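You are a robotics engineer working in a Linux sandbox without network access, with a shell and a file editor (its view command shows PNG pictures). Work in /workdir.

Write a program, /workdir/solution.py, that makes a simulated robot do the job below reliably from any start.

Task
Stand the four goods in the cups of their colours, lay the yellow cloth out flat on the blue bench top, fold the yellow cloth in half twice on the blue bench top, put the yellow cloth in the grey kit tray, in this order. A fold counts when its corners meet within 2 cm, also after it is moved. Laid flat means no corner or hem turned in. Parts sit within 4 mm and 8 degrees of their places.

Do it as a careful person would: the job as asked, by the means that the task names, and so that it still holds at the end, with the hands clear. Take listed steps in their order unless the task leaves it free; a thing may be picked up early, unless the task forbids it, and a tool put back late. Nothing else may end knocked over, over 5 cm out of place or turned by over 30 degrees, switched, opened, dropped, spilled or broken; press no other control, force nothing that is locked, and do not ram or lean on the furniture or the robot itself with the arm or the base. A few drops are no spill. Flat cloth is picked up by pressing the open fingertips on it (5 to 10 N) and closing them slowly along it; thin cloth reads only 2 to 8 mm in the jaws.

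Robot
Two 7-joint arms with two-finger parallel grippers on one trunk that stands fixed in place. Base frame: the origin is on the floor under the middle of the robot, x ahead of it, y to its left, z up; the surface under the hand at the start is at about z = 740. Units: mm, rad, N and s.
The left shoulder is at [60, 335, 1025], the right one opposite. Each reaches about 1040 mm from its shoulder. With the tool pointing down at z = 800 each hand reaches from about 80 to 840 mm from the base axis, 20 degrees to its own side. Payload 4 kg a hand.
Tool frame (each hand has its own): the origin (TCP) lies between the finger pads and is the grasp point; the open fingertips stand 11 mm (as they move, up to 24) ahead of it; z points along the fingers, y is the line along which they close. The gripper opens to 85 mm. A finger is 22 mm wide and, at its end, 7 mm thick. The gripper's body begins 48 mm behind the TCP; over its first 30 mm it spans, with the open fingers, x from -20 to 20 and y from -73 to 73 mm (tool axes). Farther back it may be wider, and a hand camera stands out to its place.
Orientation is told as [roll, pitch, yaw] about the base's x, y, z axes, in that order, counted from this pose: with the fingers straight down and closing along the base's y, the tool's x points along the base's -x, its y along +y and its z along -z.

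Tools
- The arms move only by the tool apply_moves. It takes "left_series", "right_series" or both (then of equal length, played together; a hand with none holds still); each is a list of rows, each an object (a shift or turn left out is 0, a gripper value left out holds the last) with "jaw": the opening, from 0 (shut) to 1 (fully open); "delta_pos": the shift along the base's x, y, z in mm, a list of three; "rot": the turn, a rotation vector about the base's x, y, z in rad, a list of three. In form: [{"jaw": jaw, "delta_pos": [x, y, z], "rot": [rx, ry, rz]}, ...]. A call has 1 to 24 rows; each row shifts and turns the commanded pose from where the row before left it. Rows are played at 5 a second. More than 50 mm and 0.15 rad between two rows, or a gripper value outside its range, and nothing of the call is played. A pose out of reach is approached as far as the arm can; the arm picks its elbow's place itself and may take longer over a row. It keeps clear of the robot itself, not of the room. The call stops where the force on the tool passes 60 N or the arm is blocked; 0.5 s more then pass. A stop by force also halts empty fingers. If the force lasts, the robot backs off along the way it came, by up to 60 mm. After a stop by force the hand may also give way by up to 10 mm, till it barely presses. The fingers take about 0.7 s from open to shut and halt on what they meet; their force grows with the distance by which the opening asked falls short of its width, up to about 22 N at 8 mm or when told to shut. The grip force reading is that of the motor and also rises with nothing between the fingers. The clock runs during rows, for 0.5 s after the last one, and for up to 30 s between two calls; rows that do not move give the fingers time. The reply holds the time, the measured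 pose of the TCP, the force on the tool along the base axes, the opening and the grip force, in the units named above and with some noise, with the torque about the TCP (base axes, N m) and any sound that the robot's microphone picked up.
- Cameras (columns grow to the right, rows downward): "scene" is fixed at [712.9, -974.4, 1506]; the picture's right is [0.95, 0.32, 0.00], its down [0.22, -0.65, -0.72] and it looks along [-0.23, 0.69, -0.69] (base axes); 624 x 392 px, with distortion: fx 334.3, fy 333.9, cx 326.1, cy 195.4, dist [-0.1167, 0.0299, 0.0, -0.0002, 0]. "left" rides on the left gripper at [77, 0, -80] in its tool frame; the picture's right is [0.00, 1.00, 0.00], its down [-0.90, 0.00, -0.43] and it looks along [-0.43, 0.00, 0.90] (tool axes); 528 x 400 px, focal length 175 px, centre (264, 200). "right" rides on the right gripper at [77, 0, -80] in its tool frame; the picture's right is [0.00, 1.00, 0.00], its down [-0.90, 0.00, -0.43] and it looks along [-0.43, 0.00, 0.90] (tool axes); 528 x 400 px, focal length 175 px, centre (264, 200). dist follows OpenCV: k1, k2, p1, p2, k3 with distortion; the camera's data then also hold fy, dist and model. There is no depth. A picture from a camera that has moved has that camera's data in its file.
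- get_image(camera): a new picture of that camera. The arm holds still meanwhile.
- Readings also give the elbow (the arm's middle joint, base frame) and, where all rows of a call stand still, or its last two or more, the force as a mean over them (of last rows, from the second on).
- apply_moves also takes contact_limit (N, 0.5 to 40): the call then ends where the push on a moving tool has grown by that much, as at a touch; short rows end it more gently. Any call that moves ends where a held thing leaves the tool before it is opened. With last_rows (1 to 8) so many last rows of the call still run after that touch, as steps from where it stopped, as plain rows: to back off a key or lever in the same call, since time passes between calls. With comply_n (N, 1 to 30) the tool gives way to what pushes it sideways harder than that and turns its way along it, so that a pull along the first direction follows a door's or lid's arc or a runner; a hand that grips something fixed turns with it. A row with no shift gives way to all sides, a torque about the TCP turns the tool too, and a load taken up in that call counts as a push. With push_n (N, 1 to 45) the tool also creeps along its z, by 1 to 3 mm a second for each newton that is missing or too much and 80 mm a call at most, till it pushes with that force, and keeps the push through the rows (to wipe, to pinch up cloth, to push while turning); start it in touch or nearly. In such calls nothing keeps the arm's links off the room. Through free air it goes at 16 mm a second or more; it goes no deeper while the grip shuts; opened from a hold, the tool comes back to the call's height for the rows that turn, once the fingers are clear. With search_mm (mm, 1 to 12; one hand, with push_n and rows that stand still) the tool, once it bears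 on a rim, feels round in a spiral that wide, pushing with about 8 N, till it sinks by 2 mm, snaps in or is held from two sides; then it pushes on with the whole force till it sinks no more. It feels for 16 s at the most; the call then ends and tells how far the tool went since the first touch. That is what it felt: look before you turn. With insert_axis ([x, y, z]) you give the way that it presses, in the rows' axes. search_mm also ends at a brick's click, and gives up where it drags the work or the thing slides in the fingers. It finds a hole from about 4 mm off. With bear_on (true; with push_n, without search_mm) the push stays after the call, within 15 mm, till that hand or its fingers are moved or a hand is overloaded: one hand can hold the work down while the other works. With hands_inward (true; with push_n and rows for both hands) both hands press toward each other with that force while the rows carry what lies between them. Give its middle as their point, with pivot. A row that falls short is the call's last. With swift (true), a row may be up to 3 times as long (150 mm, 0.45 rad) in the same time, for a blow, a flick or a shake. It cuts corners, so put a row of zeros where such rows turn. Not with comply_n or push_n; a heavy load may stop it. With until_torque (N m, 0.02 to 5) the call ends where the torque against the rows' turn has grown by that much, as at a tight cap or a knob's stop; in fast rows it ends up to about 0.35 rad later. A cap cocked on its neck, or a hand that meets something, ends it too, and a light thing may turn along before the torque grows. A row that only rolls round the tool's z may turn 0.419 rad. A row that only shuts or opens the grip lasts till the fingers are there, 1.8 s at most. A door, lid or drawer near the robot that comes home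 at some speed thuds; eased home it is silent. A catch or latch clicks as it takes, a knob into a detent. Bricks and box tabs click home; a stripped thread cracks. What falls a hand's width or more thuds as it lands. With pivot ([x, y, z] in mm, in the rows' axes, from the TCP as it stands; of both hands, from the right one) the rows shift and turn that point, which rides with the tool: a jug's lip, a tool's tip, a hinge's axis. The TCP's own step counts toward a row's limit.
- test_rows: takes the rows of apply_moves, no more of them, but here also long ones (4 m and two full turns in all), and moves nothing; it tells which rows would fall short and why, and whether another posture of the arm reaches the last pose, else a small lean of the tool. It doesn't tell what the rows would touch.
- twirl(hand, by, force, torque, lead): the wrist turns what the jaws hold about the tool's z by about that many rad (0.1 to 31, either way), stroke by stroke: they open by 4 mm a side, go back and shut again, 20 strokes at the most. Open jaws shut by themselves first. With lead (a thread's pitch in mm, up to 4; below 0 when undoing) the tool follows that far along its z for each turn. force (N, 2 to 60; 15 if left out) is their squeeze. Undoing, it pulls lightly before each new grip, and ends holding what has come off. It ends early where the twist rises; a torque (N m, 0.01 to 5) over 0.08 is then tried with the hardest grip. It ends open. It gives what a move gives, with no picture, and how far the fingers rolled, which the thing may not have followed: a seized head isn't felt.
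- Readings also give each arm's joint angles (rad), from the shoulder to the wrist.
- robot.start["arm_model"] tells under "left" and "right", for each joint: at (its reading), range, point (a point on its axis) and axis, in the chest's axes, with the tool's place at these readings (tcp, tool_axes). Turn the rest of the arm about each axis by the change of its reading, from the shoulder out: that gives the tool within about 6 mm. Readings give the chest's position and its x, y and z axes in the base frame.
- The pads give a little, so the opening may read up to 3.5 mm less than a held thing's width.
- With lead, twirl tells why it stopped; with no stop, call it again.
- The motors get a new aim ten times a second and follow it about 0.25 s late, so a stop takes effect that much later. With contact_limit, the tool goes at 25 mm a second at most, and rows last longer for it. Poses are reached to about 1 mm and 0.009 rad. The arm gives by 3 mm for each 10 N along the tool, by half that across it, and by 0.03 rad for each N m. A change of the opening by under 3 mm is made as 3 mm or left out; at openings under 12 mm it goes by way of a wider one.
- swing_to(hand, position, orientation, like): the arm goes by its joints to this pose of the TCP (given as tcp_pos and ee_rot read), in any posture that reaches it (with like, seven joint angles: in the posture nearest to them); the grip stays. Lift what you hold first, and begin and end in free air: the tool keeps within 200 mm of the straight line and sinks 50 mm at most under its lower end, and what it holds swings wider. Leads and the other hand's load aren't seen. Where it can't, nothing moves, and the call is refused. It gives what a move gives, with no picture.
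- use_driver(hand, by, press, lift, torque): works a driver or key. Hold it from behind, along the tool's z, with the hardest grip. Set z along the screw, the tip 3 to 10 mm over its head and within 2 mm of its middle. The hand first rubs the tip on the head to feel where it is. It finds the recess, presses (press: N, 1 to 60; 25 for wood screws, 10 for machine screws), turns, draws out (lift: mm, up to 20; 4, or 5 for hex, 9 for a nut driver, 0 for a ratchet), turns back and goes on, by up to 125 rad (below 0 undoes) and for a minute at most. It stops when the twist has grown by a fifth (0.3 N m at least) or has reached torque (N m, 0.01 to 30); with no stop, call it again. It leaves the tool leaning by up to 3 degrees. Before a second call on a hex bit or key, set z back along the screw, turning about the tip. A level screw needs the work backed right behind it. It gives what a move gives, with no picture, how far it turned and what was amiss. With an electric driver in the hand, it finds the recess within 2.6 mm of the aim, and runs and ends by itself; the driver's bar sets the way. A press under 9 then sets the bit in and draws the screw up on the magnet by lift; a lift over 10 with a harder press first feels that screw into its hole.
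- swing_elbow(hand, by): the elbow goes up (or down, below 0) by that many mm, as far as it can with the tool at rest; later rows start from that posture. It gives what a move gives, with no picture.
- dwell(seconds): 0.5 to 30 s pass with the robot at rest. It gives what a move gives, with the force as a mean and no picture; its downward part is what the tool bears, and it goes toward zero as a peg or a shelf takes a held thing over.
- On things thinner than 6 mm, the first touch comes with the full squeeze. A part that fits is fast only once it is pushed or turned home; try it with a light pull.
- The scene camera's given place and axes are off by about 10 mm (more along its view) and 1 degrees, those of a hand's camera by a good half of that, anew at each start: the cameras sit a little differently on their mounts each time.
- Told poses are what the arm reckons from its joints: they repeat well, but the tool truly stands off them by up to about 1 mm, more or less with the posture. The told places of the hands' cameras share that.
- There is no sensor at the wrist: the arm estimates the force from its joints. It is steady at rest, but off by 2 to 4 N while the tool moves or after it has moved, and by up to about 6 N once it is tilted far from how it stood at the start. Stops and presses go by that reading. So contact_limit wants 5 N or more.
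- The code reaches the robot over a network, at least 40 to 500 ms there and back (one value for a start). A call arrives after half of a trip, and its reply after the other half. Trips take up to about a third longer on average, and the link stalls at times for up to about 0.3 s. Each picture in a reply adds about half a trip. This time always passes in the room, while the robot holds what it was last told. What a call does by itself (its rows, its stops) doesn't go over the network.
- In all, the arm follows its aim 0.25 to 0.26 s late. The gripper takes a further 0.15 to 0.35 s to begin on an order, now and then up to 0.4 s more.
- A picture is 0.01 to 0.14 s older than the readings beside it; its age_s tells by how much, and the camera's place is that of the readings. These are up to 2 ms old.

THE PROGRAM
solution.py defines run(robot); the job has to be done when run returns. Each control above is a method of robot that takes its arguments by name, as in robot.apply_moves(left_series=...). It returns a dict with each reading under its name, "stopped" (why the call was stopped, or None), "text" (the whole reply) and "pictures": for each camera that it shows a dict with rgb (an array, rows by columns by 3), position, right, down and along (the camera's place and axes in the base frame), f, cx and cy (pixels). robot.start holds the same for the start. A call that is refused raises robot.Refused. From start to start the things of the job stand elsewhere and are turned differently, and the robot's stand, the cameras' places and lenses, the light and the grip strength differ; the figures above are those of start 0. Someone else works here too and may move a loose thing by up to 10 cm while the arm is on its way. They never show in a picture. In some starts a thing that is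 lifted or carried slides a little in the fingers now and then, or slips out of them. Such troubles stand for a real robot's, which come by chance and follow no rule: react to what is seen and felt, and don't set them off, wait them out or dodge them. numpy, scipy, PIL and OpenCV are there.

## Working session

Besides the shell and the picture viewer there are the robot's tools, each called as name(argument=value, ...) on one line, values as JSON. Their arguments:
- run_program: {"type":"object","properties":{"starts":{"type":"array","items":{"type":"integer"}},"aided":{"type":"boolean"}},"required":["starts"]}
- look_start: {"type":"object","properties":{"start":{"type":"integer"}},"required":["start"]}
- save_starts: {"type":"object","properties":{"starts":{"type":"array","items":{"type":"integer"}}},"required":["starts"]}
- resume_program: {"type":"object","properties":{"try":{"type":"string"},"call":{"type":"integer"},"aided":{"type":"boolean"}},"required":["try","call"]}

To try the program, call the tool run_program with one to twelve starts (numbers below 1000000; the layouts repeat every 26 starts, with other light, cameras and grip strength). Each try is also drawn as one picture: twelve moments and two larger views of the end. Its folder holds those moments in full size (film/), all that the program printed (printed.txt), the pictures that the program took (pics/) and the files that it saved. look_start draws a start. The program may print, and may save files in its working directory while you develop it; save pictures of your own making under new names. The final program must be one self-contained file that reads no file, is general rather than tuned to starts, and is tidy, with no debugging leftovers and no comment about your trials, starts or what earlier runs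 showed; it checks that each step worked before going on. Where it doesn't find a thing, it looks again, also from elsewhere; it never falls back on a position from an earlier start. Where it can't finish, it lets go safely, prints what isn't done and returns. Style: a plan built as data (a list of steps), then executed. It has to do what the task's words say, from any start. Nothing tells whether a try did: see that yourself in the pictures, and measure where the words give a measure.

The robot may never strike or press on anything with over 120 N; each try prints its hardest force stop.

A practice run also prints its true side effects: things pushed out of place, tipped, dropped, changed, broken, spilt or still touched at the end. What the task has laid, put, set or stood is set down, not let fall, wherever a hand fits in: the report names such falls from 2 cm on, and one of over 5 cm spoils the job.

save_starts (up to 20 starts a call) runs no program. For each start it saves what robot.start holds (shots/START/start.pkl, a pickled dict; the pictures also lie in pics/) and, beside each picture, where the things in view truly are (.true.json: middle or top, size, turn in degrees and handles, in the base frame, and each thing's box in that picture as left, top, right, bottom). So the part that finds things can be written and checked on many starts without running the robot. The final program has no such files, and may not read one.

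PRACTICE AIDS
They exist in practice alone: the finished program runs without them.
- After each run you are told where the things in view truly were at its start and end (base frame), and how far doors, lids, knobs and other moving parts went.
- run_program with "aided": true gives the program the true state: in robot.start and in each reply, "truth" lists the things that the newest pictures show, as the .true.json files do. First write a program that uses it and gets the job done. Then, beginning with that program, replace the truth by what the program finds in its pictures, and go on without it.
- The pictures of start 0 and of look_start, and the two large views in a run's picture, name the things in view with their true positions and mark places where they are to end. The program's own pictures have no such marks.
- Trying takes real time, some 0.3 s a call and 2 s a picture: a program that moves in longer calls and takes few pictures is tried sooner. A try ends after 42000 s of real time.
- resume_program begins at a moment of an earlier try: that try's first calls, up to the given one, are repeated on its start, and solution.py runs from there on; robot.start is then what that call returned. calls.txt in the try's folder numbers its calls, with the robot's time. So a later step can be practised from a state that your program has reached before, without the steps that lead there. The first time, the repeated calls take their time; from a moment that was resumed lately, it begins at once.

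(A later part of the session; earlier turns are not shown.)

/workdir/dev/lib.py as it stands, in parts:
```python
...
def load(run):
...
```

```bash
cd /workdir; cat src/40_scene.py src/60_goods.py
```

```text
# ---------------------------------------------------------------- bench, tray and calibration

TRAY_HALF = np.array([143.0, 108.0])     # along and across the tray
TRAY_FLOOR_Z, TRAY_RIM_Z, CUP_RIM_Z = BENCH_Z + 4, BENCH_Z + 30, BENCH_Z + 24
CUP_ROW, CLOTH_BAY = 106.0, -36.0        # along the tray, from its middle
# Place across the tray and radius of the middle of the rim.
CUPS = {"purple": (-81.1, 16.7), "red": (-24.1, 23.7), "orange": (28.9, 14.7), "teal": (78.9, 19.75)}


class Tray(namedtuple("Tray", "x y yaw")):
    def point(self, ahead, left):
        return np.array([self.x, self.y]) + ahead * along(self.yaw) + left * across(along(self.yaw))

    def local(self, points):
        return (np.asarray(points)[..., :2] - [self.x, self.y]) @ np.array([along(self.yaw), across(along(self.yaw))]).T

    def distance(self, points):
        """Level distance to the tray's outer wall, below 0 inside it."""
        over = np.abs(self.local(points)) - TRAY_HALF
        return np.linalg.norm(np.maximum(over, 0), axis=-1) + np.minimum(over.max(-1), 0)

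    def cup(self, colour):
        return self.point(CUP_ROW, CUPS[colour][0])


class Bench(namedtuple("Bench", "near far right left")):
    def margins(self, points):
        """Distances to the four edges, above 0 on the bench."""
        x, y = np.asarray(points)[..., 0], np.asarray(points)[..., 1]
        return np.stack([x - self.near, self.far - x, y - self.right, self.left - y], -1)


def spot_cups(view):
    """Search a whole picture for the row of cups. Returns the rough tray and the pixel of each cup seen."""
    cell, half = 2.0, 230
    origin = view.eye[:2] - cell * half
    grid = origin + cell * np.stack(np.meshgrid(*[np.arange(2 * half)] * 2), -1)
    pixels = view.project(at(grid, CUP_RIM_Z)).astype(np.float32)
    peaks = {}
    for colour, (_, radius) in CUPS.items():
        top = cv2.remap(view.mask(colour) * view.hsv[..., 2] ** 2, pixels, None, cv2.INTER_LINEAR)
        distance = cell * np.hypot(*np.mgrid[-15:16, -15:16])
        rim, hole = np.exp(-0.5 * ((distance - radius) / 2.0) ** 2), distance < 0.6 * radius
        match = cv2.filter2D(top, -1, (rim / rim.sum() - 0.7 * hole / hole.sum()).astype(np.float32))
        rows, columns = np.nonzero((match == cv2.dilate(match, disc(6))) & (match > 0.015))
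        order = np.argsort(-match[rows, columns])[:5]
        peaks[colour] = [(grid[r, c], match[r, c]) for r, c in zip(rows[order], columns[order])]
    best, best_score = None, 0.0
    for first, second in itertools.combinations(CUPS, 2):
        for (a, _), (b, _) in itertools.product(peaks[first], peaks[second]):
            step = (b - a) / (CUPS[second][0] - CUPS[first][0])
            if abs(norm(step) - 1) > 0.13:
                continue
            seen = {colour: (place, match) for colour in CUPS for place, match in peaks[colour]
                    if norm(a + step * (CUPS[colour][0] - CUPS[first][0]) - place) < 7}
            score = sum(np.sqrt(match) for _, match in seen.values())
            if len(seen) >= 3 and score > best_score:
                ahead = -across(unit(step))
                middle = a - step * CUPS[first][0] - CUP_ROW * ahead
                best_score = score
                best = Tray(*middle, heading(ahead)), {c: view.project(at(p, CUP_RIM_Z)) for c, (p, _) in seen.items()}
    return best


def rim_points(view, tray, reach, hidden=0):
    """Pixels on the bright rims of the cups within reach of where they are expected, as (colour, pixels)."""
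    steps = np.linspace(-reach, reach, 41)
    found = []
    for colour, (_, radius) in CUPS.items():
        pixels = view.project(at(tray.cup(colour) + circle(48)[:, None] * (radius + steps)[:, None], CUP_RIM_Z))
        bright = sample(view.rgb.max(2), pixels)
        coloured = sample(view.mask(colour) & (hidden == 0), pixels) > 0.5
        points = []
        for ray, values, ours in zip(pixels, bright, coloured):
            peak = np.argmax(values * ours)
            dim = np.flatnonzero(values < 0.75 * values[peak])
            if ours[peak] and values[peak] > 0.3 and view.inside(ray).all() and len(dim) and dim[0] < peak < dim[-1]:
                span = slice(dim[dim < peak][-1], dim[dim > peak][0])
                points.append(np.average(ray[span], 0, np.maximum(values[span] - 0.75 * values[peak], 0)))
        if len(points) >= 8:
            found.append((colour, np.array(points)))
    return found


def rim_errors(view, tray, rims, fix=None):
    errors = [np.linalg.norm(view.on_level(pixels, CUP_RIM_Z, fix) - tray.cup(colour), axis=1) - CUPS[colour][1]
              for colour, pixels in rims]
    return np.concatenate(errors + [np.zeros(0)])


def refit_tray(view, tray, hidden=0):
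    """The tray as a calibrated picture shows it near the given place, or None if its cups are not there.
    The mask hidden covers what stands in front of the cups."""
    fitted = tray
    for reach in (7.0, 4.5):
        rims = rim_points(view, fitted, reach, hidden)
        prior = np.array(fitted)
        fitted = Tray(*least_squares(lambda p: np.r_[rim_errors(view, Tray(*p), rims), (p - prior) * [0.1, 0.1, 20]], prior,
                                     loss="cauchy", f_scale=0.4, x_scale=[1, 1, 0.01], max_nfev=15).x)
    # A short piece of rim is too little for a new fit, but can confirm the old one.
    for candidate, tolerance, least in ((fitted, 0.9, 22), (tray, 1.6, 12)):
        good = np.abs(rim_errors(view, candidate, rims)) < tolerance
        if good.sum() >= least and good.mean() > 0.6:
            return candidate
    return None


def match_tray(view, tray):
    """Search a picture for the outline of the tray, which has been shifted from the given place."""
    cell, half = 3.0, 125
    offsets = cell * np.stack(np.meshgrid(*[np.arange(-half, half + 1)] * 2), -1)
    pixels = view.project(at(offsets + tray[:2], TRAY_RIM_Z - 4)).astype(np.float32)
    blue, grey = (cv2.remap(mask.astype(np.float32), pixels, None, cv2.INTER_LINEAR)
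                  for mask in (view.mask("blue"), view.backdrop))
    best = (0.0, tray)
    for yaw in tray.yaw + np.arange(-0.8, 0.81, 0.025):
        distance = Tray(0.0, 0.0, yaw).distance(offsets[55:-55, 55:-55])
        outside, inside = (distance > 0) & (distance < 18), (distance < 0) & (distance > -18)
        band = (outside / outside.sum() - inside / inside.sum()).astype(np.float32)
        score = cv2.filter2D(blue - 0.5 * grey, -1, band, borderType=cv2.BORDER_CONSTANT)[75:-75, 75:-75]
        peak = np.unravel_index(score.argmax(), score.shape)
        best = max(best, (score.max(), Tray(*(tray[:2] + offsets[75:-75, 75:-75][peak]), yaw)))
    return best[1] if best[0] > 0.35 else None


def bench_edge_points(view):
    """Pixels on the outer edges of the blue top."""
    blue = cv2.morphologyEx(view.mask("blue"), cv2.MORPH_OPEN, disc(2))
    count, labels, stats, _ = cv2.connectedComponentsWithStats(blue)
    large = np.flatnonzero(stats[1:, cv2.CC_STAT_AREA] > 1500) + 1
    if not len(large):
        return np.zeros((0, 2))
    blue = np.isin(labels, large).astype(np.uint8)
    hull = np.zeros_like(blue)
    cv2.fillConvexPoly(hull, cv2.convexHull(cv2.findNonZero(blue)), 1)
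    points, normals = view.outline(blue)
    beyond = points + 4 * normals
    keep = (sample(hull, beyond) < 0.1) & (sample(view.hsv[..., 2], beyond) > 0.27)
    keep &= sample(view.hsv[..., 1], beyond) < 0.4
    return points[keep][::3]


def rough_bench(views):
    points = np.concatenate([view.on_level(bench_edge_points(view), BENCH_Z) for view in views])
    if len(points) < 30:
        raise Trouble("the bench top was not found")
    low, high = np.percentile(points, [2, 98], axis=0)
    return Bench(low[0], high[0], low[1], high[1])


def calibrate(views, cameras):
    """Fit both cameras' corrections, the bench and the tray to pictures from several poses."""
    bench = rough_bench(views)
    edges = [bench_edge_points(view) for view in views]
    spotted = [spot_cups(view) if view.hand == "right" else None for view in views]
    if not any(spotted):
        raise Trouble("the cups were not found")
    tray = [found[0] for found in spotted if found][-1]
    # Pictures from before a shift of the tray say nothing about its present place.
    spotted = [found if found and norm(found[0].cup("red") - tray.cup("red")) < 30 else None for found in spotted]
    spread = np.array([8, 8, 15, 0.015, 0.015, 0.015, 0.004])
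    params = np.r_[cameras["left"].fix, cameras["right"].fix, bench, tray]

    def errors(p, rims):
        fixes, tray = {"left": p[:7], "right": p[7:14]}, Tray(*p[18:])
        parts = [p[:7] / spread, p[7:14] / spread]
        for view, edge, side, found, rim in zip(views, edges, sides, spotted, rims):
            fix = fixes[view.hand]
            points = view.on_level(edge, BENCH_Z, fix)
            pixel = np.linalg.norm(at(points, BENCH_Z) - view.tcp, axis=1) / 130 + 0.6
            parts.append(0.5 * Bench(*p[14:18]).margins(points)[np.arange(len(edge)), side] / pixel)
            if rim is not None:
                parts.append(rim_errors(view, tray, rim, fix))
            elif found:
                parts += [view.on_level(pixel, CUP_RIM_Z, fix) - tray.cup(c) for c, pixel in found[1].items()]
        return np.concatenate(parts)

    for scale, reach in ((6.0, None), (1.5, None), (0.5, 6.0), (0.3, 4.5)):
        sides = [np.abs(bench.margins(view.on_level(edge, BENCH_Z))).argmin(1) for view, edge in zip(views, edges)]
        rims = [rim_points(view, tray, reach) if reach and found else None for view, found in zip(views, spotted)]
        fit = least_squares(errors, params, args=(rims,), loss="cauchy", f_scale=scale, max_nfev=12,
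                            x_scale=np.r_[spread, spread, [5] * 6, 0.02])
        params = fit.x
        cameras["left"].fix, cameras["right"].fix = params[:7], params[7:14]
        bench, tray = Bench(*params[14:18]), Tray(*params[18:])
    return bench, tray, float(np.mean(np.abs(fit.fun) < 1.0))
# ---------------------------------------------------------------- keeping track of the tray and the goods

CARRIER = "right"


def in_cup(job, colour):
    return standing(GOODS[colour], job.tray.cup(colour), TRAY_FLOOR_Z)


def set_tray(job, tray):
    """Note where the tray is, along with the goods that stand in it."""
    job.tray = tray
    job.goods.update({colour: in_cup(job, colour) for colour in job.seated})


def see_tray(job, view, held=None):
    """Update the tray's place from a picture. Returns whether the cups were where they were expected."""
    placings = [in_cup(job, colour) for colour in job.seated] + ([held] if held else [])
    hidden = sum(silhouette(view, p._replace(foot=p.foot + UP * max(CUP_RIM_Z - p.foot[2], 0))) for p in placings)
    tray = refit_tray(view, job.tray, hidden)
    debug("tray", tray, job.tray)
    if tray:
        set_tray(job, tray)
    return bool(tray)


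def find_tray(job):
    """Look at the tray from above and follow it if it has been shifted."""
    for z, twist in ((1000.0, 0.3), (930.0, 1.5), (1060.0, 0.9), (950.0, 2.8), (900.0, 0.3)):
        middle = job.tray.point(CUP_ROW / 2, 0)
        view = job.look_from(CARRIER, viewpoint(CARRIER, middle, z, facing(CARRIER, middle, twist), 0.1))
        if see_tray(job, view):
            return
        set_tray(job, match_tray(view, job.tray) or job.tray)
        if see_tray(job, view):
            return
    raise Trouble("the tray was not found again")


def sight_of(job, view, colour):
    return Sight(view, GOODS[colour], job.bench, job.tray)


def shows_seated(job, view, colour):
    """Whether a picture from the side shows the good upright in its cup: by its body above the rim or,
    where little of that shows, by its colour filling the cup's mouth."""
    sight, cup = sight_of(job, view, colour), job.tray.cup(colour)
    if len(sight.pixels) >= 40:
        return sight.left_out(in_cup(job, colour), 2) < 0.1
    mouth = cup + CUPS[colour][1] * (0.25 * unit(view.eye[:2] - cup) + np.r_[0.15 * circle(6), 0.35 * circle(12)])
    return sample(view.mask(colour), view.project(at(mouth, CUP_RIM_Z))).mean() > 0.8


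def examine(job, colour, place):
    """Look at a good from several sides to tell how it stands or lies."""
    sights = []
    poses = [viewpoint(CARRIER, place, TRAVEL_Z + 15, facing(CARRIER, place, twist)) for twist in (0.2, 1.4, 2.6, 3.8, 4.9)]
    for pose in [pose for pose in poses if job.wall_gap(pose) > 15]:
        sights += filter(None, [sight_of(job, job.look_from(CARRIER, pose), colour)])
        placing = locate_good(sights) if len(sights) >= 3 else None
        if placing:
            debug("examined", placing.foot, placing.axis)
            floor = TRAY_FLOOR_Z if job.tray.distance(placing.foot) < 0 else BENCH_Z
            return standing(placing.good, placing.middle, floor) if placing.upright and placing.foot[2] < floor + 8 else placing
    return None


def find_goods(job, colours, views):
    """Note where these goods are: from the given pictures if they show them standing, else by searching
    the bench and examining what shows their colour."""
    job.lost |= set(colours)
    tours = itertools.chain(bench_tour(job), bench_tour(job, 900.0))
    patience = {colour: 2 for colour in colours}
    while views:
        for colour in job.lost & set(colours):
            sights = sorted(filter(None, (sight_of(job, view, colour) for view in views)), key=lambda s: -s.sure.sum())
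            placing = next(filter(None, (spot_standing(sight, job.tray) for sight in sights[:2])), None)
            if sights and not placing and patience[colour]:
                patience[colour] -= 1
                placing = examine(job, colour, sights[0].place())
            if placing:
                job.goods[colour] = placing
                job.lost.remove(colour)
        views = list(itertools.islice(tours, 1)) if job.lost & set(colours) else []


def check_cups(job):
    """Look at the row of cups from the side, note which goods stand in them, and find the others."""
    yaws = job.tray.yaw + np.array([-0.5, -0.15, 0.3, np.pi - 0.5, np.pi, np.pi + 0.5])
    poses = [Pose(at(job.tray.point(CUP_ROW, 0) - 70 * along(yaw), TRAVEL_Z + 20), tool(yaw), JAW_MAX) for yaw in yaws]
    seated = set()
    for pose in [pose for pose in poses if ease(CARRIER, pose.pos, pose.rot) > 0 and job.wall_gap(pose) > 15][:3]:
        view = job.look_from(CARRIER, pose)
        if not see_tray(job, view):
            find_tray(job)
        seated |= {colour for colour in GOODS if shows_seated(job, view, colour)}
        debug("check", seated)
        if job.seated <= seated:
            break
    job.seated = seated
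    job.lost -= seated
    set_tray(job, job.tray)
    find_goods(job, set(GOODS) - seated, job.views[-3:])
```

```bash
cd /workdir; cat exp/base.py exp/m3.py exp/m4.py; cat dev/hook.py dev/build.sh dev/lib.py dev/tops.py dev/mkstate.py dev/sum.sh
```

```text
# ======== cloth experiments (aided)
_LIMIT = 900
def truth(job):
    for e in _LOG[::-1]:
        for t in e[1].get('truth') or []:
            if 'own_corners' in t: return t
def tcorners(job): return np.array(truth(job)['own_corners'])
def tell(job, label):
    t = truth(job); c = np.array(t['own_corners'])
    d = [norm(c[k] - c[(k + 1) % 4]) for k in range(4)] + [norm(c[0] - c[2]), norm(c[1] - c[3])]
    note(label, 'call', len(_LOG) - 1, c.astype(int).tolist(), np.round(d).astype(int).tolist(), 'open', t['lies_open'], 'top', t['top_z'])
def reach(hand, tip, yaw, jaw=0.0, pitch=0.0, lean=np.zeros(2)):
    """pose with the fingertips at tip, leant outward as far as needed"""
    out = unit((tip - SHOULDER[hand])[:2]); best = None
    for extra in np.arange(0, 1.01, 0.05):
        rot = tool(yaw, pitch, lean + out * extra); pos = tip - rot[:, 2] * fingertip(jaw)
        if norm(pos - WRIST_TO_TCP * rot[:, 2] - SHOULDER[hand]) < 715: break
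    return Pose(pos, rot, jaw)
def natural(hand, xy, yaw, period=np.pi, twist=1.2):
    mid = facing(hand, xy, twist)
    return mid + (yaw - mid + period / 2) % period - period / 2
def overhead(job, hand, xy, z=1020.0, twist=0.6):
    yaw = facing(hand, xy, twist)
    pose = viewpoint(hand, xy, z, yaw, 0.0)
    pose = viewpoint(hand, xy + along(yaw) * 70, z, yaw, 0.0)
    job.go(job.rise(hand), {hand: pose}, {})
    return job.look(hand)
def pinch(job, grips, push=7.0):
    """grips: hand -> (xy, yaw, opening)"""
    poses = {h: reach(h, at(xy, BENCH_Z + 5), yaw, w) for h, (xy, yaw, w) in grips.items()}
    up = {}
    for h in poses: up.update({h: Pose(at(job.arms.pos(h), max(job.arms.pos(h)[2], 850)))})
    job.go(up, {h: p._replace(pos=p.pos + 85 * UP) for h, p in poses.items()}, {})
    for h in poses: job.look(h)
    job.arms.move({**poses, 'step': 25})
    job.arms.move({h: Pose(jaw=p.jaw) for h, p in poses.items()}, *[{h: Pose(jaw=p.jaw * k / 4) for h, p in poses.items()} for k in (4, 3, 2, 1, 0, 0, 0)], push_n=push)
    job.arms.move({**{h: Pose(job.arms.pos(h) + 25 * UP) for h in poses}, 'step': 13}, {})
    for h in poses: job.look(h)
def release(job, hands, w=35.0):
    job.arms.move({**{h: Pose(jaw=w) for h in hands}, 'rows': 3}, {**{h: Pose(job.arms.pos(h) + 80 * UP) for h in hands}, 'step': 25})
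def tipof(job, h): return job.arms.pos(h) + job.arms.rot(h)[:, 2] * fingertip(job.arms.opening(h))
def centre(job):
    edge = max(job.tray.point(u, v)[1] for u in (-143, 143) for v in (-108, 108))
    return np.array([np.clip(job.bench.near + 200, 450, 600), min(edge + 270, 150)])
def hang_lay(job, hand, start, end, yaw, height=420.0, look=True):
    other = HANDS[hand == 'left']
    here = tipof(job, hand)
    job.arms.move({hand: reach(hand, at((here[:2] + start) / 2, BENCH_Z + 250), yaw), other: job.resting(other)}, {hand: reach(hand, at(start, BENCH_Z + height + 20), yaw)}, {'rows': 3})
    job.look(hand); job.robot.get_image(camera='scene')
    tell(job, 'hanging'); note('tip', tipof(job, hand), np.linalg.norm(tcorners(job) - tipof(job, hand), axis=1))
    job.arms.move(*[{hand: reach(hand, at(start + s * (end - start), BENCH_Z + z), yaw), 'step': 30} for s, z in ((0.15, height - 30), (0.4, height * 0.68), (0.7, height * 0.33), (1, 12))], {})
def grip_at(job, hand, k, inward, inset=20.0, w=35.0, along_diag=False):
    xy = k[:2] + unit(inward[:2]) * inset
    return xy, natural(hand, xy, heading(inward) + (np.pi / 2 if along_diag else 0)), w
def quick_pinch(job, grips, push=7.0, closing=4, hover=True):
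    poses = {h: reach(h, at(xy, BENCH_Z + 5), yaw, w) for h, (xy, yaw, w) in grips.items()}
    if hover: job.go({h: Pose(at(job.arms.pos(h), max(job.arms.pos(h)[2], 800))) for h in poses}, {h: p._replace(pos=p.pos + 35 * UP) for h, p in poses.items()})
    job.arms.move({**poses, 'step': 25})
    job.arms.move({h: Pose(jaw=p.jaw) for h, p in poses.items()}, *[{h: Pose(jaw=p.jaw * k / closing) for h, p in poses.items()} for k in list(range(closing, -1, -1)) + [0, 0]], push_n=push)
def edge_grip(hand, corner, edge_dir, inward, a, b, w):
    xy = corner[:2] + unit(edge_dir[:2]) * a + unit(inward[:2]) * b
    return xy, natural(hand, xy, heading(inward), twist=1.0), w
def tips_to(job, tips, yaws, step=40, pitch=0.0, lean=np.zeros(2)):
    return {**{h: reach(h, np.asarray(tips[h], float), yaws[h], 0.0, pitch, lean) for h in tips}, 'step': step}
def unpinch(job, hands, w=40.0, out=None):
    here = {h: job.arms.pos(h) for h in hands}
    job.arms.move({h: Pose(jaw=w / 2) for h in hands}, {**{h: Pose(jaw=w) for h in hands}, 'rows': 3}, {**{h: Pose(here[h] + 60 * UP + (out[h] if out else 0)) for h in hands}, 'step': 20})
def survey(job, xy, label):
    job.go({h: Pose(at(job.arms.pos(h), max(job.arms.pos(h)[2], 900))) for h in HANDS}, {'right': Pose(np.array([400.0, -330, 1000]), tool(-0.3), 40.0), 'left': viewpoint('left', xy + [90, 0], 1030.0, 0.0)}, {})
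    job.look('left'); tell(job, label)
def pair_pinch(job, grips, push=7.0, slack=1.0):
    poses = {h: reach(h, at(xy, BENCH_Z + 5), yaw, w) for h, (xy, yaw, w) in grips.items()}
    job.go({h: Pose(at(job.arms.pos(h), max(job.arms.pos(h)[2], 800))) for h in poses}, {h: p._replace(pos=p.pos + 35 * UP) for h, p in poses.items()}, {**poses, 'step': 20})
    e = unit(poses['left'].pos - poses['right'].pos); e[2] = 0
    shift = {h: -SIDE[h] * e * slack * p.jaw / 2 for h, p in poses.items()}
    legs = [{h: Pose(job.arms.pos(h) + shift[h] * min(1, max(0, 5 - k) / 3), None, p.jaw * min(k, 4) / 4) for h, p in poses.items()} for k in (5, 4, 3, 2, 1, 0, 0, 0)]
    job.arms.move(*legs, push_n=push)
    note('pinched', [job.arms.opening(h) for h in poses], [job.arms.force(h) for h in poses])
def held(job, label, *legs):
    stop = job.arms.move(*legs)
    if stop: raise Trouble(label + ' ' + stop)
import os
def experiment(job):
    var = os.urandom(1)[0] % 2; note('variant', var, _tm.time())
    job.look('left'); w = (40, 52)[var]
    c = tcorners(job); e = unit((c[3] - c[2])[:2]); n = -across(e)
    pair_pinch(job, {'left': edge_grip('left', c[3], -e, n, w / 2 + 5, 12, w), 'right': edge_grip('right', c[2], e, n, w / 2 + 5, 12, w)})
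    a, b = tipof(job, 'left'), tipof(job, 'right'); span = norm(a - b); note('span', span)
    yaws = {h: 0.0 for h in HANDS}; yc = 70
    def both(x, z, span, step=40, pitch=0.0): return tips_to(job, {h: [x, yc + SIDE[h] * span / 2, BENCH_Z + z] for h in HANDS}, yaws, step, pitch)
    held(job, 'lift', both(470, 150, span - 15), both(640, 345, span - 15), {'rows': 3}); job.look('left'); tell(job, 'hanging')
    for s in np.arange(-12, 40, 6):
        held(job, 'stretch', both(640, 345, span + s), {}, {}, {})
        note('stretch', s, norm(tipof(job, 'left') - tipof(job, 'right')), job.arms.force('left'), job.arms.force('right'), norm(tcorners(job)[2] - tcorners(job)[3]), job.arms.opening('left'), job.arms.opening('right'))
        if job.arms.force('right')[1] - job.arms.force('left')[1] > 5: break
    span += s - 10
    held(job, 'lay', both(720, 325, span, 30), both(700, 290, span, 30), both(420, 25, span, 30), both(350, 3, span, 20), {})
    tell(job, 'laid')
    here = {h: job.arms.pos(h) for h in HANDS}
    job.arms.move(*[{h: Pose(here[h] + [0, SIDE[h] * w / 2 * k / 3, 0], None, w * min(k + 1, 3) / 3) for h in HANDS} for k in (0, 1, 2, 3, 3)], {**{h: Pose(here[h] + [0, SIDE[h] * w / 2, 60]) for h in HANDS}, 'step': 20})
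    survey(job, np.array([510, yc]), 'flat')
    # gravity fold
    c = tcorners(job); ml, mr = (c[3] + c[0]) / 2, (c[2] + c[1]) / 2; e = unit((ml - mr)[:2])
    quick_pinch(job, {'left': edge_grip('left', ml, e, -e, 0, 12, w), 'right': edge_grip('right', mr, e, e, 0, 12, w)})
    a, b = tipof(job, 'left'), tipof(job, 'right'); span = norm(a - b) - 2; note('span', span, [job.arms.opening(h) for h in HANDS])
    yaws = {h: yaw_of(job.arms.rot(h)) for h in HANDS}; x = (a + b)[0] / 2; yc = (a + b)[1] / 2
    held(job, 'hang1', both(x, 160, span, 25), {}); job.look('left'); tell(job, 'hang1')
    held(job, 'lay1', both(x + 25, 130, span, 25), both(x + 150, 20, span, 25), both(x + 170, 6, span, 20), {})
    unpinch(job, HANDS, 24)
    survey(job, np.array([x + 90, yc]), 'fold1')
PLAN[:] = [('exp', experiment)]
def experiment(job):
    job.look('left')
    def watch(xy):
        return Pose(at(xy + [-75, 0], BENCH_Z + 62), tool(0.0, -0.55), JAW_MAX)
    for name, a, b, w, yawoff, sweep in (('mid', 150, 11, 44, 0, 0), ('corner', 20, 11, 44, 0, 0), ('scoop', 100, 14, 44, 1, 0), ('sweep', 60, 22, 50, 1, 1)):
        c = tcorners(job); e = unit((c[3] - c[2])[:2]); n = -across(e)
        xy = c[3][:2] - e * a + n * b
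        yaw = heading(n) + (np.pi if not yawoff else np.pi / 2)
        job.go({'left': Pose(at(job.arms.pos('left'), 850))}, {'left': Pose(at(xy, 850), tool(yaw), w)})
        job.go({'right': Pose(at(watch(xy - [25 * yawoff, 0]).pos, 880), watch(xy).rot, JAW_MAX)}, {'right': watch(xy - [25 * yawoff, 0]), 'left': Pose(at(xy, BENCH_Z + 5 + fingertip(w)))})
        job.arms.move({'left': Pose(), 'rows': 2}, push_n=7.0); job.look('right')
        for k in (0.5, 0):
            job.arms.move(*[{'left': Pose(job.arms.pos('left') + at(n, 0) * sweep * w / 4 * min(j + 1, 2) / 2, None, w * (k + 0.25 * (j == 0)))} for j in range(4)], push_n=7.0); job.look('right')
        down = job.arms.pos('left')
        job.arms.move({'left': Pose(down + 30 * UP), 'step': 15}, {}); job.look('right'); note(name, job.arms.opening('left'))
        job.arms.move({'left': Pose(down), 'step': 15}, {'left': Pose(jaw=w / 2)}, {'left': Pose(jaw=w), 'rows': 3}, {'left': Pose(down + 30 * UP), 'step': 15}, {}); job.look('right')
        job.go({'right': Pose(job.arms.pos('right') + [-20, -80, 60])})
PLAN[:] = [('exp', experiment)]
# ======== dev only
import pickle as _pk, time as _tm, traceback as _tb
np.set_printoptions(precision=2, suppress=True, linewidth=220)
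_f = open('dbg.txt', 'w'); _LOG = []
def _fmt(x):
    if isinstance(x, (float, np.floating)): return '%.2f' % x
    if isinstance(x, (Tray, Bench)): return str(np.array(x))
    return str(x)
def debug(*a): print('   ', *map(_fmt, a), file=_f, flush=True)
def note(*a): print('##', *map(_fmt, a), file=_f, flush=True)
class _Rec:
    def __init__(s, r): s._r = r; s.start = r.start; s.Refused = r.Refused; _LOG.append(('start', r.start, {}))
    def __getattr__(s, n):
        def f(**k):
            t = _tm.time(); r = getattr(s._r, n)(**k); r.pop('arm_model', None); _LOG.append((n, r, k))
            o = {a: b for a, b in k.items() if 'series' not in a}
            if 'left_tcp_pos' in r:
                hs = [h for h in HANDS if h + '_series' in k or k.get('hand') == h]
                print(len(_LOG) - 1, 't%.1f' % r['t'], n if n != 'apply_moves' else 'mv%d' % len(k[hs[0] + '_series']), o or '',
                      *['%s%s w%.1f F%s e%d' % (h[0], np.round(r[h + '_tcp_pos']).astype(int).tolist(), r[h + '_gripper_width'], np.round(r[h + '_contact_force']).astype(int).tolist(), r[h + '_elbow'][1]) for h in hs],
                      r['stopped'] or '', *[f'{a}: {b}' for a, b in r.items() if 'reach' in a or 'sound' in a or 'heard' in a], file=_f, flush=True)
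            else: print(len(_LOG) - 1, n, o, file=_f, flush=True)
            if r.get('t', 0) > globals().get('_LIMIT', 1e9): raise RuntimeError('dev time limit')
            return r
        return f
_run = run
_JOBS = []; _init0 = Job.__init__
def _init1(self, robot): _JOBS.append(self); _init0(self, robot)
Job.__init__ = _init1
def run(robot):
    t = _tm.time()
    try: _run(_Rec(robot))
    except Exception: print(_tb.format_exc(), file=_f, flush=True); print('CRASH')
    finally:
        print('wall %.0f cpu %.0f' % (_tm.time() - t, _tm.process_time()), file=_f, flush=True)
        _pk.dump(_LOG, open('log.pkl', 'wb'))
        j = _JOBS[0]
        _pk.dump(dict(cams={h: vars(c) for h, c in j.cameras.items()}, bench=tuple(j.bench), tray=tuple(j.tray)), open('job.pkl', 'wb'))
#!/bin/bash
# usage: build.sh [extra files inserted before the hook]
cd /workdir; (for f in src/*.py "$@" dev/hook.py; do cat $f; echo; echo; done) > solution.py; python3 -m py_compile solution.py
import glob,pickle,sys,time,os
os.environ.setdefault('OMP_NUM_THREADS','1'); os.environ.setdefault('OPENBLAS_NUM_THREADS','1')
exec(compile('\n\n'.join(open(f).read() for f in sorted(glob.glob('/workdir/src/*.py'))),'sol','exec'))
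def debug(*a): print("   ",*a)
np.set_printoptions(precision=2,suppress=True,linewidth=200)
def load(run):
    L=pickle.load(open(f'/workdir/runs/{run}/log.pkl','rb')); st=L[0][1]; cams={}; V=[]
    for h in HANDS:
        if os.path.exists(f'/workdir/runs/{run}/job.pkl'):
            cams[h]=Camera.__new__(Camera); vars(cams[h]).update(pickle.load(open(f'/workdir/runs/{run}/job.pkl','rb'))['cams'][h])
        else: cams[h]=Camera(st['pictures'][h],np.array(st[h+'_tcp_pos'])); cams[h].balance(st['pictures'][h])
    last=None
    for i,e in enumerate(L):
        r=e[1]
        if 'left_tcp_pos' in r: last=r
        for h in HANDS:
            if h in r.get('pictures',{}) and last:
                v=View(h,cams[h],r['pictures'][h],last[h+'_tcp_pos']); v.i=i; v.state=last; v.truth=r.get('truth'); V.append(v)
    return L,cams,V
def thing(T,n,key='centre'):
    for t in T or []:
        if n in t['name'] and key in t: return t
def bgr(v): return np.clip(v.rgb[:,:,::-1]*255,0,255).astype('uint8').copy()
def tile(ims,cols,out='/workdir/view/a.png',sc=1):
    ims=[cv2.resize(i,None,fx=sc,fy=sc,interpolation=cv2.INTER_AREA if sc<1 else cv2.INTER_CUBIC) for i in ims]
    h=max(i.shape[0] for i in ims); w=max(i.shape[1] for i in ims)
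    ims=[cv2.copyMakeBorder(i,0,h-i.shape[0],0,w-i.shape[1],0) for i in ims]
    while len(ims)%cols: ims.append(np.zeros_like(ims[0]))
    cv2.imwrite(out,np.vstack([np.hstack(ims[i:i+cols]) for i in range(0,len(ims),cols)]))
_cal={}
def loadc(run):
    L,cams,V=load(run); f=f'/workdir/runs/{run}/fix.pkl'
    if os.path.exists(f'/workdir/runs/{run}/job.pkl'):
        j=pickle.load(open(f'/workdir/runs/{run}/job.pkl','rb')); return L,cams,V,Bench(*j['bench']),Tray(*j['tray'])
    if not os.path.exists(f):
        k=next((i for i in range(2,len(V)-7) if [v.hand for v in V[i:i+8]]==['left','right']*4),None)
        b,t,a=calibrate(V[k:k+8],cams); pickle.dump(({h:cams[h].fix for h in cams},tuple(b),tuple(t)),open(f,'wb'))
    fx,b,t=pickle.load(open(f,'rb'))
    for h in cams: cams[h].fix=fx[h]
    return L,cams,V,Bench(*b),Tray(*t)
def topview(v,c=None,half=230,cell=1.0,z=743,marks=True):
    t=thing(v.truth,'cloth')
    if c is None: c=np.array(t['centre'][:2])
    g=np.arange(half,-half,-cell); G=np.stack(np.meshgrid(g,g,indexing='ij'),-1)+c
    im=cv2.remap(bgr(v),v.project(at(G,z)).astype('float32'),None,cv2.INTER_CUBIC)
    if t and marks:
        for k,p in enumerate(t['own_corners']):
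            q=v.on_level(v.project(np.array(p)),z); px=((c+half-q)/cell)[::-1].astype(int)
            cv2.circle(im,tuple(map(int,px)),4,(0,0,255) if p[2]<748 else (255,0,255),1); cv2.putText(im,str(k),(int(px[0])+5,int(px[1])-5),0,0.4,(0,0,0),1)
    return im
def draw_outline(im,o,c,half=230,frame=True):
    px=lambda q:tuple(int(round(x)) for x in (c+half-q)[::-1])
    for p in o.points[::2]: cv2.circle(im,px(p),0,(0,0,0),-1)
    for k in o.corners: cv2.circle(im,px(o.points[k]),6,(255,255,255),1)
    if frame:
        for k in range(4): cv2.line(im,px(o.frame[k-1]),px(o.frame[k]),(0,255,0),1)
# usage: tops.py NNN cols scale label1 label2 ... : top views at the calls noted with these labels
import sys,re; sys.path.insert(0,'/workdir/dev'); from lib import *
ims=[]
runs=sorted([os.path.basename(d) for d in glob.glob(f'/workdir/runs/{sys.argv[1]}*')],key=lambda s:[int(x) for x in re.findall(r'\d+',s)])
for run in runs:
    L,cams,V,b,t=loadc(run); txt=open(f'/workdir/runs/{run}/dbg.txt').read()
    for lab in sys.argv[4:]:
        for m in re.findall(r'## %s call (\d+)'%lab,txt) or [None]:
            if m is None: ims.append(np.zeros((460,460,3),'uint8')); continue
            v=[v for v in V if v.i<=int(m)][-1]; im=topview(v); cv2.putText(im,f'{run} {lab} #{v.i}',(4,16),0,0.55,(255,255,255),1); ims.append(im)
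tile(ims,int(sys.argv[2]),sc=float(sys.argv[3]))
# usage: mkstate.py RUN... -> exp/state.py (job state for resume_program; chosen by matching the wrist camera's lens)
import sys; sys.path.insert(0,'/workdir/dev'); from lib import *
S=[]
for run in sys.argv[1:]:
    L,cams,V,b,t=loadc(run)
    v=[v for v in V if v.hand=='right'][-1] if any(v.hand=='right' for v in V) else None
    tr=[thing(v.truth,'kit tray') for v in V if thing(v.truth,'kit tray')]
    if tr: t=Tray(tr[-1]['centre'][0],tr[-1]['centre'][1],np.radians(tr[-1]['yaw']+90))
    S.append(dict(run=run,cams={h:{k:np.asarray(x).tolist() for k,x in vars(c).items()} for h,c in cams.items()},bench=list(map(float,b)),tray=list(map(float,t))))
open('/workdir/exp/state.py','w').write(f'_STATES = {S!r}\n'+'''
def _resume(self, robot):
    self.robot, self.arms, self.views = robot, Arms(robot), []
    if 'left_tcp_pos' not in robot.start: self.arms.call('dwell', seconds=0.5)
    def gap(s):
        return sum(norm(Camera(pics[h], self.arms.pos(h)).mount - s['cams'][h]['mount']) for h in pics)
    pics = {h: robot.get_image(camera=h)['pictures'][h] for h in HANDS} if len(_STATES) > 1 else {}
    s = min(_STATES, key=gap); note('state of', s['run'], [round(gap(s), 2) for s in _STATES])
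    self.cameras = {}
    for h in HANDS:
        self.cameras[h] = Camera.__new__(Camera); vars(self.cameras[h]).update({k: np.array(x, np.float32 if k == 'gain' else float) for k, x in s['cams'][h].items()})
    self.bench, self.tray = Bench(*s['bench']), Tray(*s['tray'])
    self.goods, self.seated, self.lost, self.heap = {}, set(GOODS), set(), np.zeros((0, 3))
    set_tray(self, self.tray)
    for k, x in globals().get('_EXTRA', {}).items(): setattr(self, k, x)
Job.__init__ = _resume
''')
#!/bin/bash
# usage: sum.sh NNN [pattern]
for d in $(ls -d /workdir/runs/$1_* | sort -V); do echo "=== $(basename $d)"; grep -E "${2:-^##|Error|heard|wall}" $d/dbg.txt | grep -v "Done: find" | cut -c1-${3:-170}; done
```

```bash
cd /workdir; ls runs | tail -40; grep -h "^##" runs/010_start15/dbg.txt | cut -c1-160; cat exp/e1.py; python3 - <<'E'
import json
print(json.dumps(json.load(open('shots/0/pics/000_left.true.json')) if 0 else '',indent=0))
E
ls shots/0 shots/0/pics
```

```text
006_start3
006_start6
007_start0
007_start1
007_start10
007_start2
007_start3
007_start4
007_start5
007_start6
008_start0
008_start1
008_start10
008_start2
008_start3
008_start7
008_start8
008_start9
009_start11
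009_start12
009_start13
009_start14
009_start2
009_start3
009_start7
009_start8
010_start0
010_start1
010_start10
010_start15
010_start2
010_start3
010_start4
010_start7
011_start15
012_start15
013_start15
014_start15
015_start15
016_start15
## Done: find the bench and the tray.
## Done: goods.
## variant 0
## centre [516.69  83.01] Bench(near=np.float64(316.6915813613359), far=np.float64(894.9589049485313), right=np.float64(-555.8250198719801), left=np.float64(543
## heap call 88 [[506, 234, 742], [565, 178, 741], [491, 220, 760], [631, 355, 741]] [81, 87, 195, 174, 27, 189] open 0.2 top 809.0
## hanging call 98 [[416, 327, 921], [509, 339, 1001], [484, 278, 1125], [565, 304, 957]] [123, 140, 188, 155, 221, 79] open 0.14 top 1201.0
## tip [ 516.61  283.35 1180.55] [281.77 188.13  64.63 229.66]
## kite call 101 [[434, 114, 741], [539, 60, 744], [475, -77, 741], [566, 77, 743]] [118, 151, 179, 137, 195, 32] open 0.35 top 776.0
## both call 107 [[433, 113, 741], [535, 60, 745], [475, -77, 741], [560, 79, 743]] [115, 150, 178, 131, 195, 31] open 0.34 top 774.0
## span 212.01813914777784
## diagonal hanging call 111 [[364, 224, 833], [410, -10, 798], [363, 24, 935], [401, 196, 851]] [241, 149, 195, 50, 225, 213] open 0.14 top 1004.0
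## triangle call 116 [[471, 244, 742], [488, -31, 741], [562, 15, 762], [506, 182, 741]] [276, 90, 177, 71, 247, 214] open 0.45 top 773.0
## span 248.26069604323214
## edge hanging call 129 [[354, 211, 1057], [347, -56, 1053], [307, -93, 805], [329, 200, 787]] [267, 254, 294, 271, 398, 370] open 0.17 top 1078.0
## flat call 135 [[661, 225, 755], [660, -62, 756], [421, -113, 741], [386, 200, 741]] [287, 245, 315, 276, 415, 379] open 0.82 top 765.0
## Done: exp.
def experiment(job):
    var = int(job.robot.start['left_tcp_pos'][0] * 10) % 2
    note('variant', var)
    c0 = centre(job); note('centre', c0, job.bench)
    job.go({'right': job.resting('right')})
    overhead(job, 'left', job.heap[:, :2].mean(0)); tell(job, 'heap')
    c = tcorners(job); m = np.array(truth(job)['centre'])
    far = np.linalg.norm((c - m)[:, :2], axis=1); i = int(np.argmax(far))
    i = i if c[i, 1] < c[(i + 2) % 4, 1] else (i + 2) % 4     # the end toward the tray
    j = (i + 2) % 4
    job.go({'left': job.resting('left')})
    pinch(job, {'right': grip_at(job, 'right', c[i], m - c[i], 12 if var else 18, along_diag=var)})
    yaw = yaw_of(job.arms.rot('right'))
    hang_lay(job, 'right', c0 + [0, 200], c0 + [0, -220], yaw)
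    overhead(job, 'left', c0 + [0, 40]); tell(job, 'kite')
    c = tcorners(job)
    pinch(job, {'left': grip_at(job, 'left', c[j], c[i] - c[j], 12 if var else 18, along_diag=var)})
    tell(job, 'both'); a, b = tipof(job, 'left'), tipof(job, 'right'); span = norm(a - b) + 5; note('span', span)
    yaws = {h: yaw_of(job.arms.rot(h)) for h in HANDS}
    def both(x, z, span, step=40): return {**{h: reach(h, np.array([x, c0[1] + SIDE[h] * span / 2, BENCH_Z + z]), yaws[h]) for h in HANDS}, 'step': step}
    job.arms.move(both(c0[0] - 60, 120, span - 20), both(c0[0] - 130, 250, span), {'rows': 3})
    for h in HANDS: job.look(h)
    job.robot.get_image(camera='scene'); tell(job, 'diagonal hanging')
    job.arms.move(both(c0[0] - 110, 205, span, 30), both(c0[0] + 120, 12, span, 30), {})
    release(job, HANDS)
    job.go({'right': job.resting('right')})
    overhead(job, 'left', c0); tell(job, 'triangle')
    c = tcorners(job); m = np.array(truth(job)['centre'])
    side = [(i + 1) % 4, (i + 3) % 4]
    k = max(side, key=lambda k: norm((c[k] - m)[:2]) + 2 * c[k, 2])
    o = side[0] + side[1] - k
    mid = (c[i] + c[j]) / 2
    if c[k, 1] < c[o, 1]: grips = {'left': grip_at(job, 'left', c[j], m - c[j]), 'right': grip_at(job, 'right', c[k], mid - c[k], 12, 30)}
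    else: grips = {'right': grip_at(job, 'right', c[i], m - c[i]), 'left': grip_at(job, 'left', c[k], mid - c[k], 12, 30)}
    pinch(job, grips)
    a, b = tipof(job, 'left'), tipof(job, 'right'); span = norm(a - b); note('span', span)
    dyaw = wrap(np.pi / 2 - heading(a - b))
    yaws = {h: yaw_of(job.arms.rot(h)) + dyaw for h in HANDS}
    job.arms.move(both((a + b)[0] / 2 - 30, 170, span - 20), both(c0[0] - 170, 330, span), {'rows': 3})
    for h in HANDS: job.look(h)
    job.robot.get_image(camera='scene'); tell(job, 'edge hanging')
    job.arms.move(both(c0[0] - 150, 290, span, 30), both(c0[0] + 150, 12, span, 30), {})
    release(job, HANDS)
    job.go({'right': job.resting('right')})
    overhead(job, 'left', c0); tell(job, 'flat')
def soft_goods(job):
    try: stand_goods(job)
    except Trouble as t: note('goods failed', t)
PLAN[1:] = [('goods', soft_goods), ('exp', experiment)]
""
shots/0:
pics
start.pkl

shots/0/pics:
000_left.json
000_left.png
000_left.true.json
000_right.json
000_right.png
000_right.true.json
000_scene.json
000_scene.png
000_scene.true.json
```

View /workdir/start0/pics/000_scene.png

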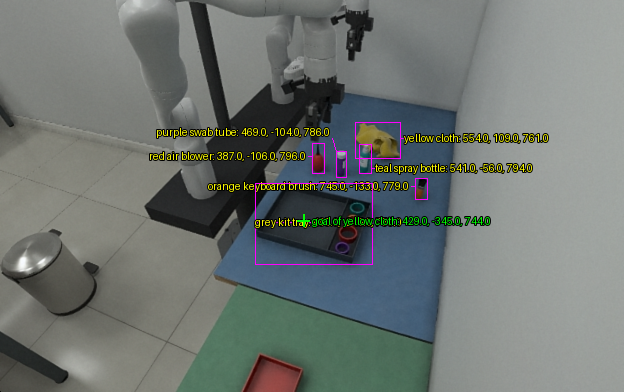

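```bash
cd /workdir; python3 dev/tops.py 010 8 0.5 heap kite triangle flat
```

```text
(no output)
```

View /workdir/view/a.png

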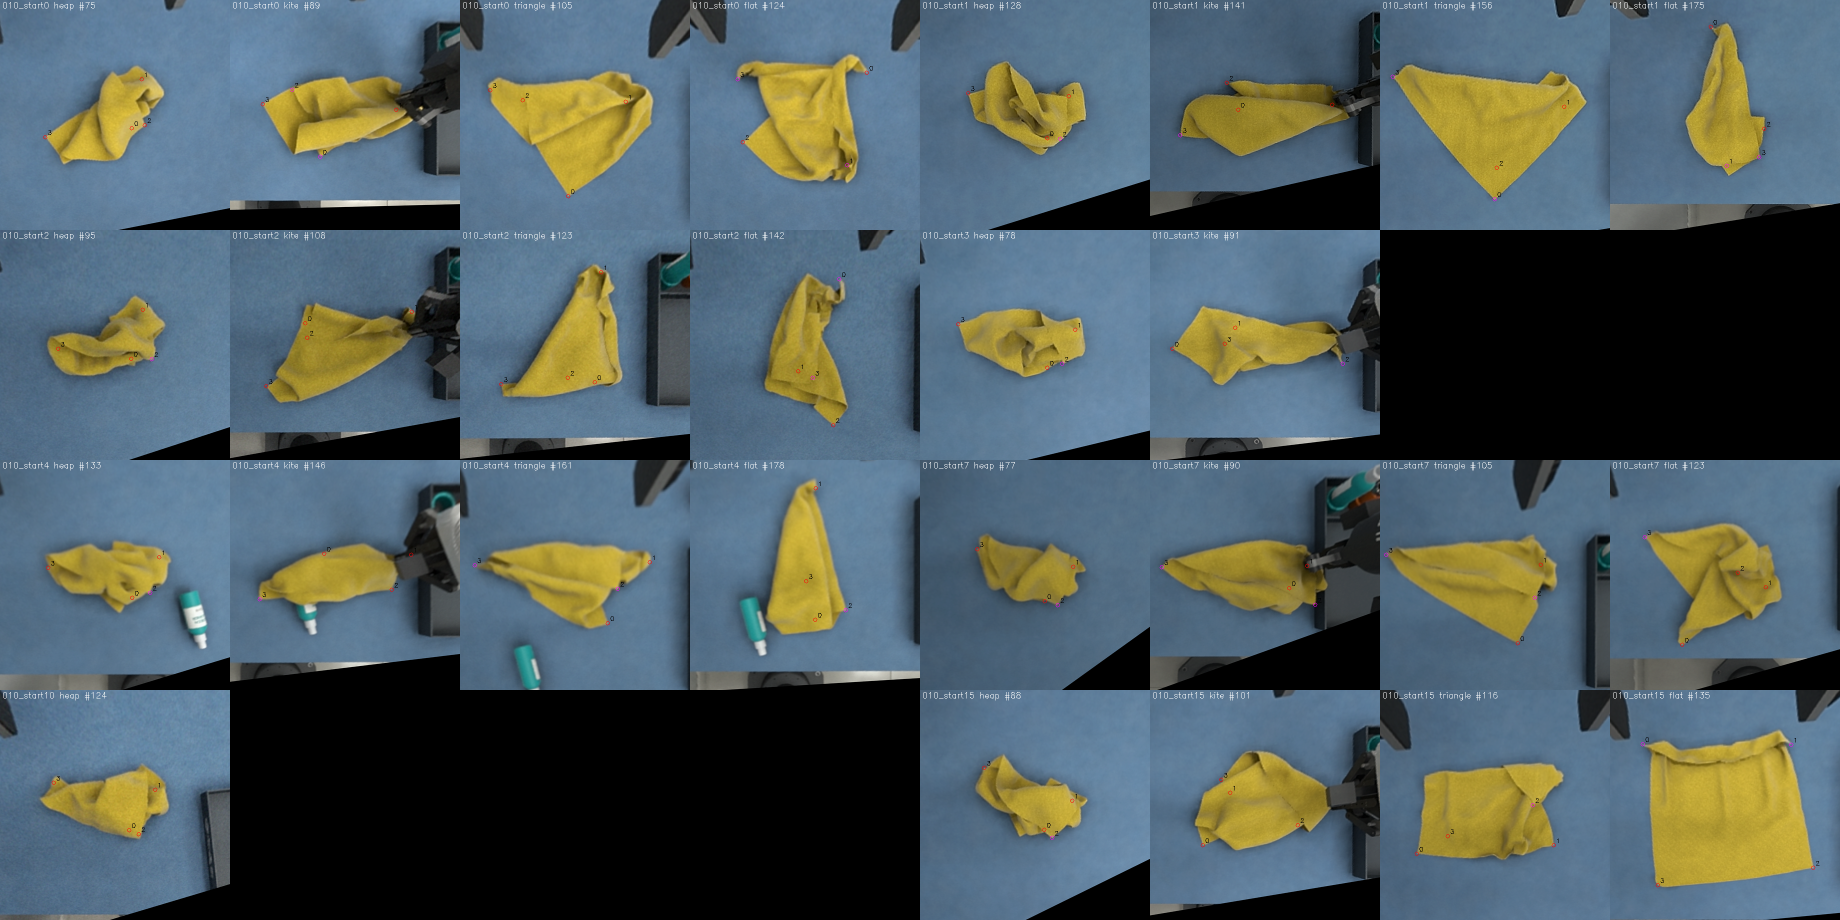

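```bash
cd /workdir; tail -22 runs/015_start15/dbg.txt | cut -c1-220; tail -8 runs/015_start15/calls.txt | cut -c1-200; python3 dev/tops.py 015 2 1.3 flat fold1; cat exp/state.py | head -1 | cut -c1-100; head -1 exp/state.py | grep -o "'bench.*"
```

```text
14 t259.3 mv4  l[639, 186, 1109] w9.0 F[0, -1, 1] e306 r[636, -48, 1110] w2.7 F[0, 1, -1] e-253 
## stretch 36 231.62 [ 1.44 -0.55  0.67] [ 0.53  0.25 -1.21] 230.18 9.00 2.70
15 t264.5 mv23  l[349, 184, 768] w9.0 F[3, 1, 0] e276 r[351, -43, 768] w2.7 F[2, -2, -1] e-253 
## laid call 15 [[641, 245, 743], [654, -67, 741], [341, -56, 741], [348, 182, 741]] [312, 313, 238, 300, 425, 395] open 0.91 top 763.00
16 t267.0 mv8  l[350, 210, 827] w51.5 F[3, 0, 0] e327 r[350, -68, 827] w52.3 F[1, -1, -1] e-301 
17 t269.4 mv9  l[538, 70, 1029] w85.0 F[0, 2, 1] e277 r[400, -331, 1000] w40.6 F[1, -1, -1] e-462 
18 get_image {'camera': 'left'}
## flat call 18 [[641, 245, 744], [654, -67, 741], [344, -74, 741], [347, 200, 741]] [312, 310, 274, 297, 436, 407] open 0.95 top 763.00
19 t273.2 mv12  l[495, 210, 801] w52.3 F[0, 1, 1] e280 r[499, -58, 801] w52.3 F[1, -1, -2] e-259 
20 t274.2 mv2  l[495, 211, 766] w52.3 F[1, 1, 1] e279 r[499, -59, 767] w52.3 F[1, 0, -1] e-251 
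21 t282.7 mv8 {'push_n': 7.0} l[496, 210, 766] w3.5 F[0, 3, 8] e277 r[500, -57, 766] w2.7 F[1, -1, 7] e-251 
## span 264.99 [3.5, 2.7]
22 t285.7 mv8  l[496, 209, 921] w2.7 F[1, 0, 0] e304 r[498, -57, 917] w2.7 F[1, -1, -1] e-279 
23 get_image {'camera': 'left'}
## hang1 call 23 [[540, 243, 783], [502, -66, 761], [498, -73, 762], [507, 214, 765]] [312, 8, 287, 47, 319, 280] open 0.13 top 915.00
24 t288.8 mv12  l[668, 210, 770] w2.7 F[0, 1, 0] e281 r[667, -55, 771] w2.7 F[1, -1, -1] e-236 
25 t291.3 mv7  l[669, 209, 831] w24.2 F[1, 2, 0] e284 r[667, -55, 831] w24.2 F[1, -2, -2] e-237 
26 t294.9 mv14  l[615, 77, 1029] w85.0 F[3, 2, 0] e251 r[400, -330, 1000] w40.2 F[2, -1, -2] e-451 
27 get_image {'camera': 'left'}
## fold1 call 27 [[608, 226, 741], [537, -63, 741], [536, -76, 742], [547, 222, 741]] [298, 13, 298, 61, 310, 285] open 0.49 top 759.00
## Done: exp.
wall 234 cpu 1
154 274.2 s apply_moves
155 282.7 s apply_moves
156 285.7 s apply_moves
157 285.8 s get_image
158 288.8 s apply_moves
159 291.3 s apply_moves
160 294.9 s apply_moves
161 294.9 s get_image
_STATES = [{'run': '010_start15', 'cams': {'left': {'mount': [-0.20700999999999434, -35.125689999999
'bench': [316.6915813613359, 894.9589049485313, -555.8250198719801, 543.5416284153255], 'tray': [515.0, -295.0, 0.0]}]
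```

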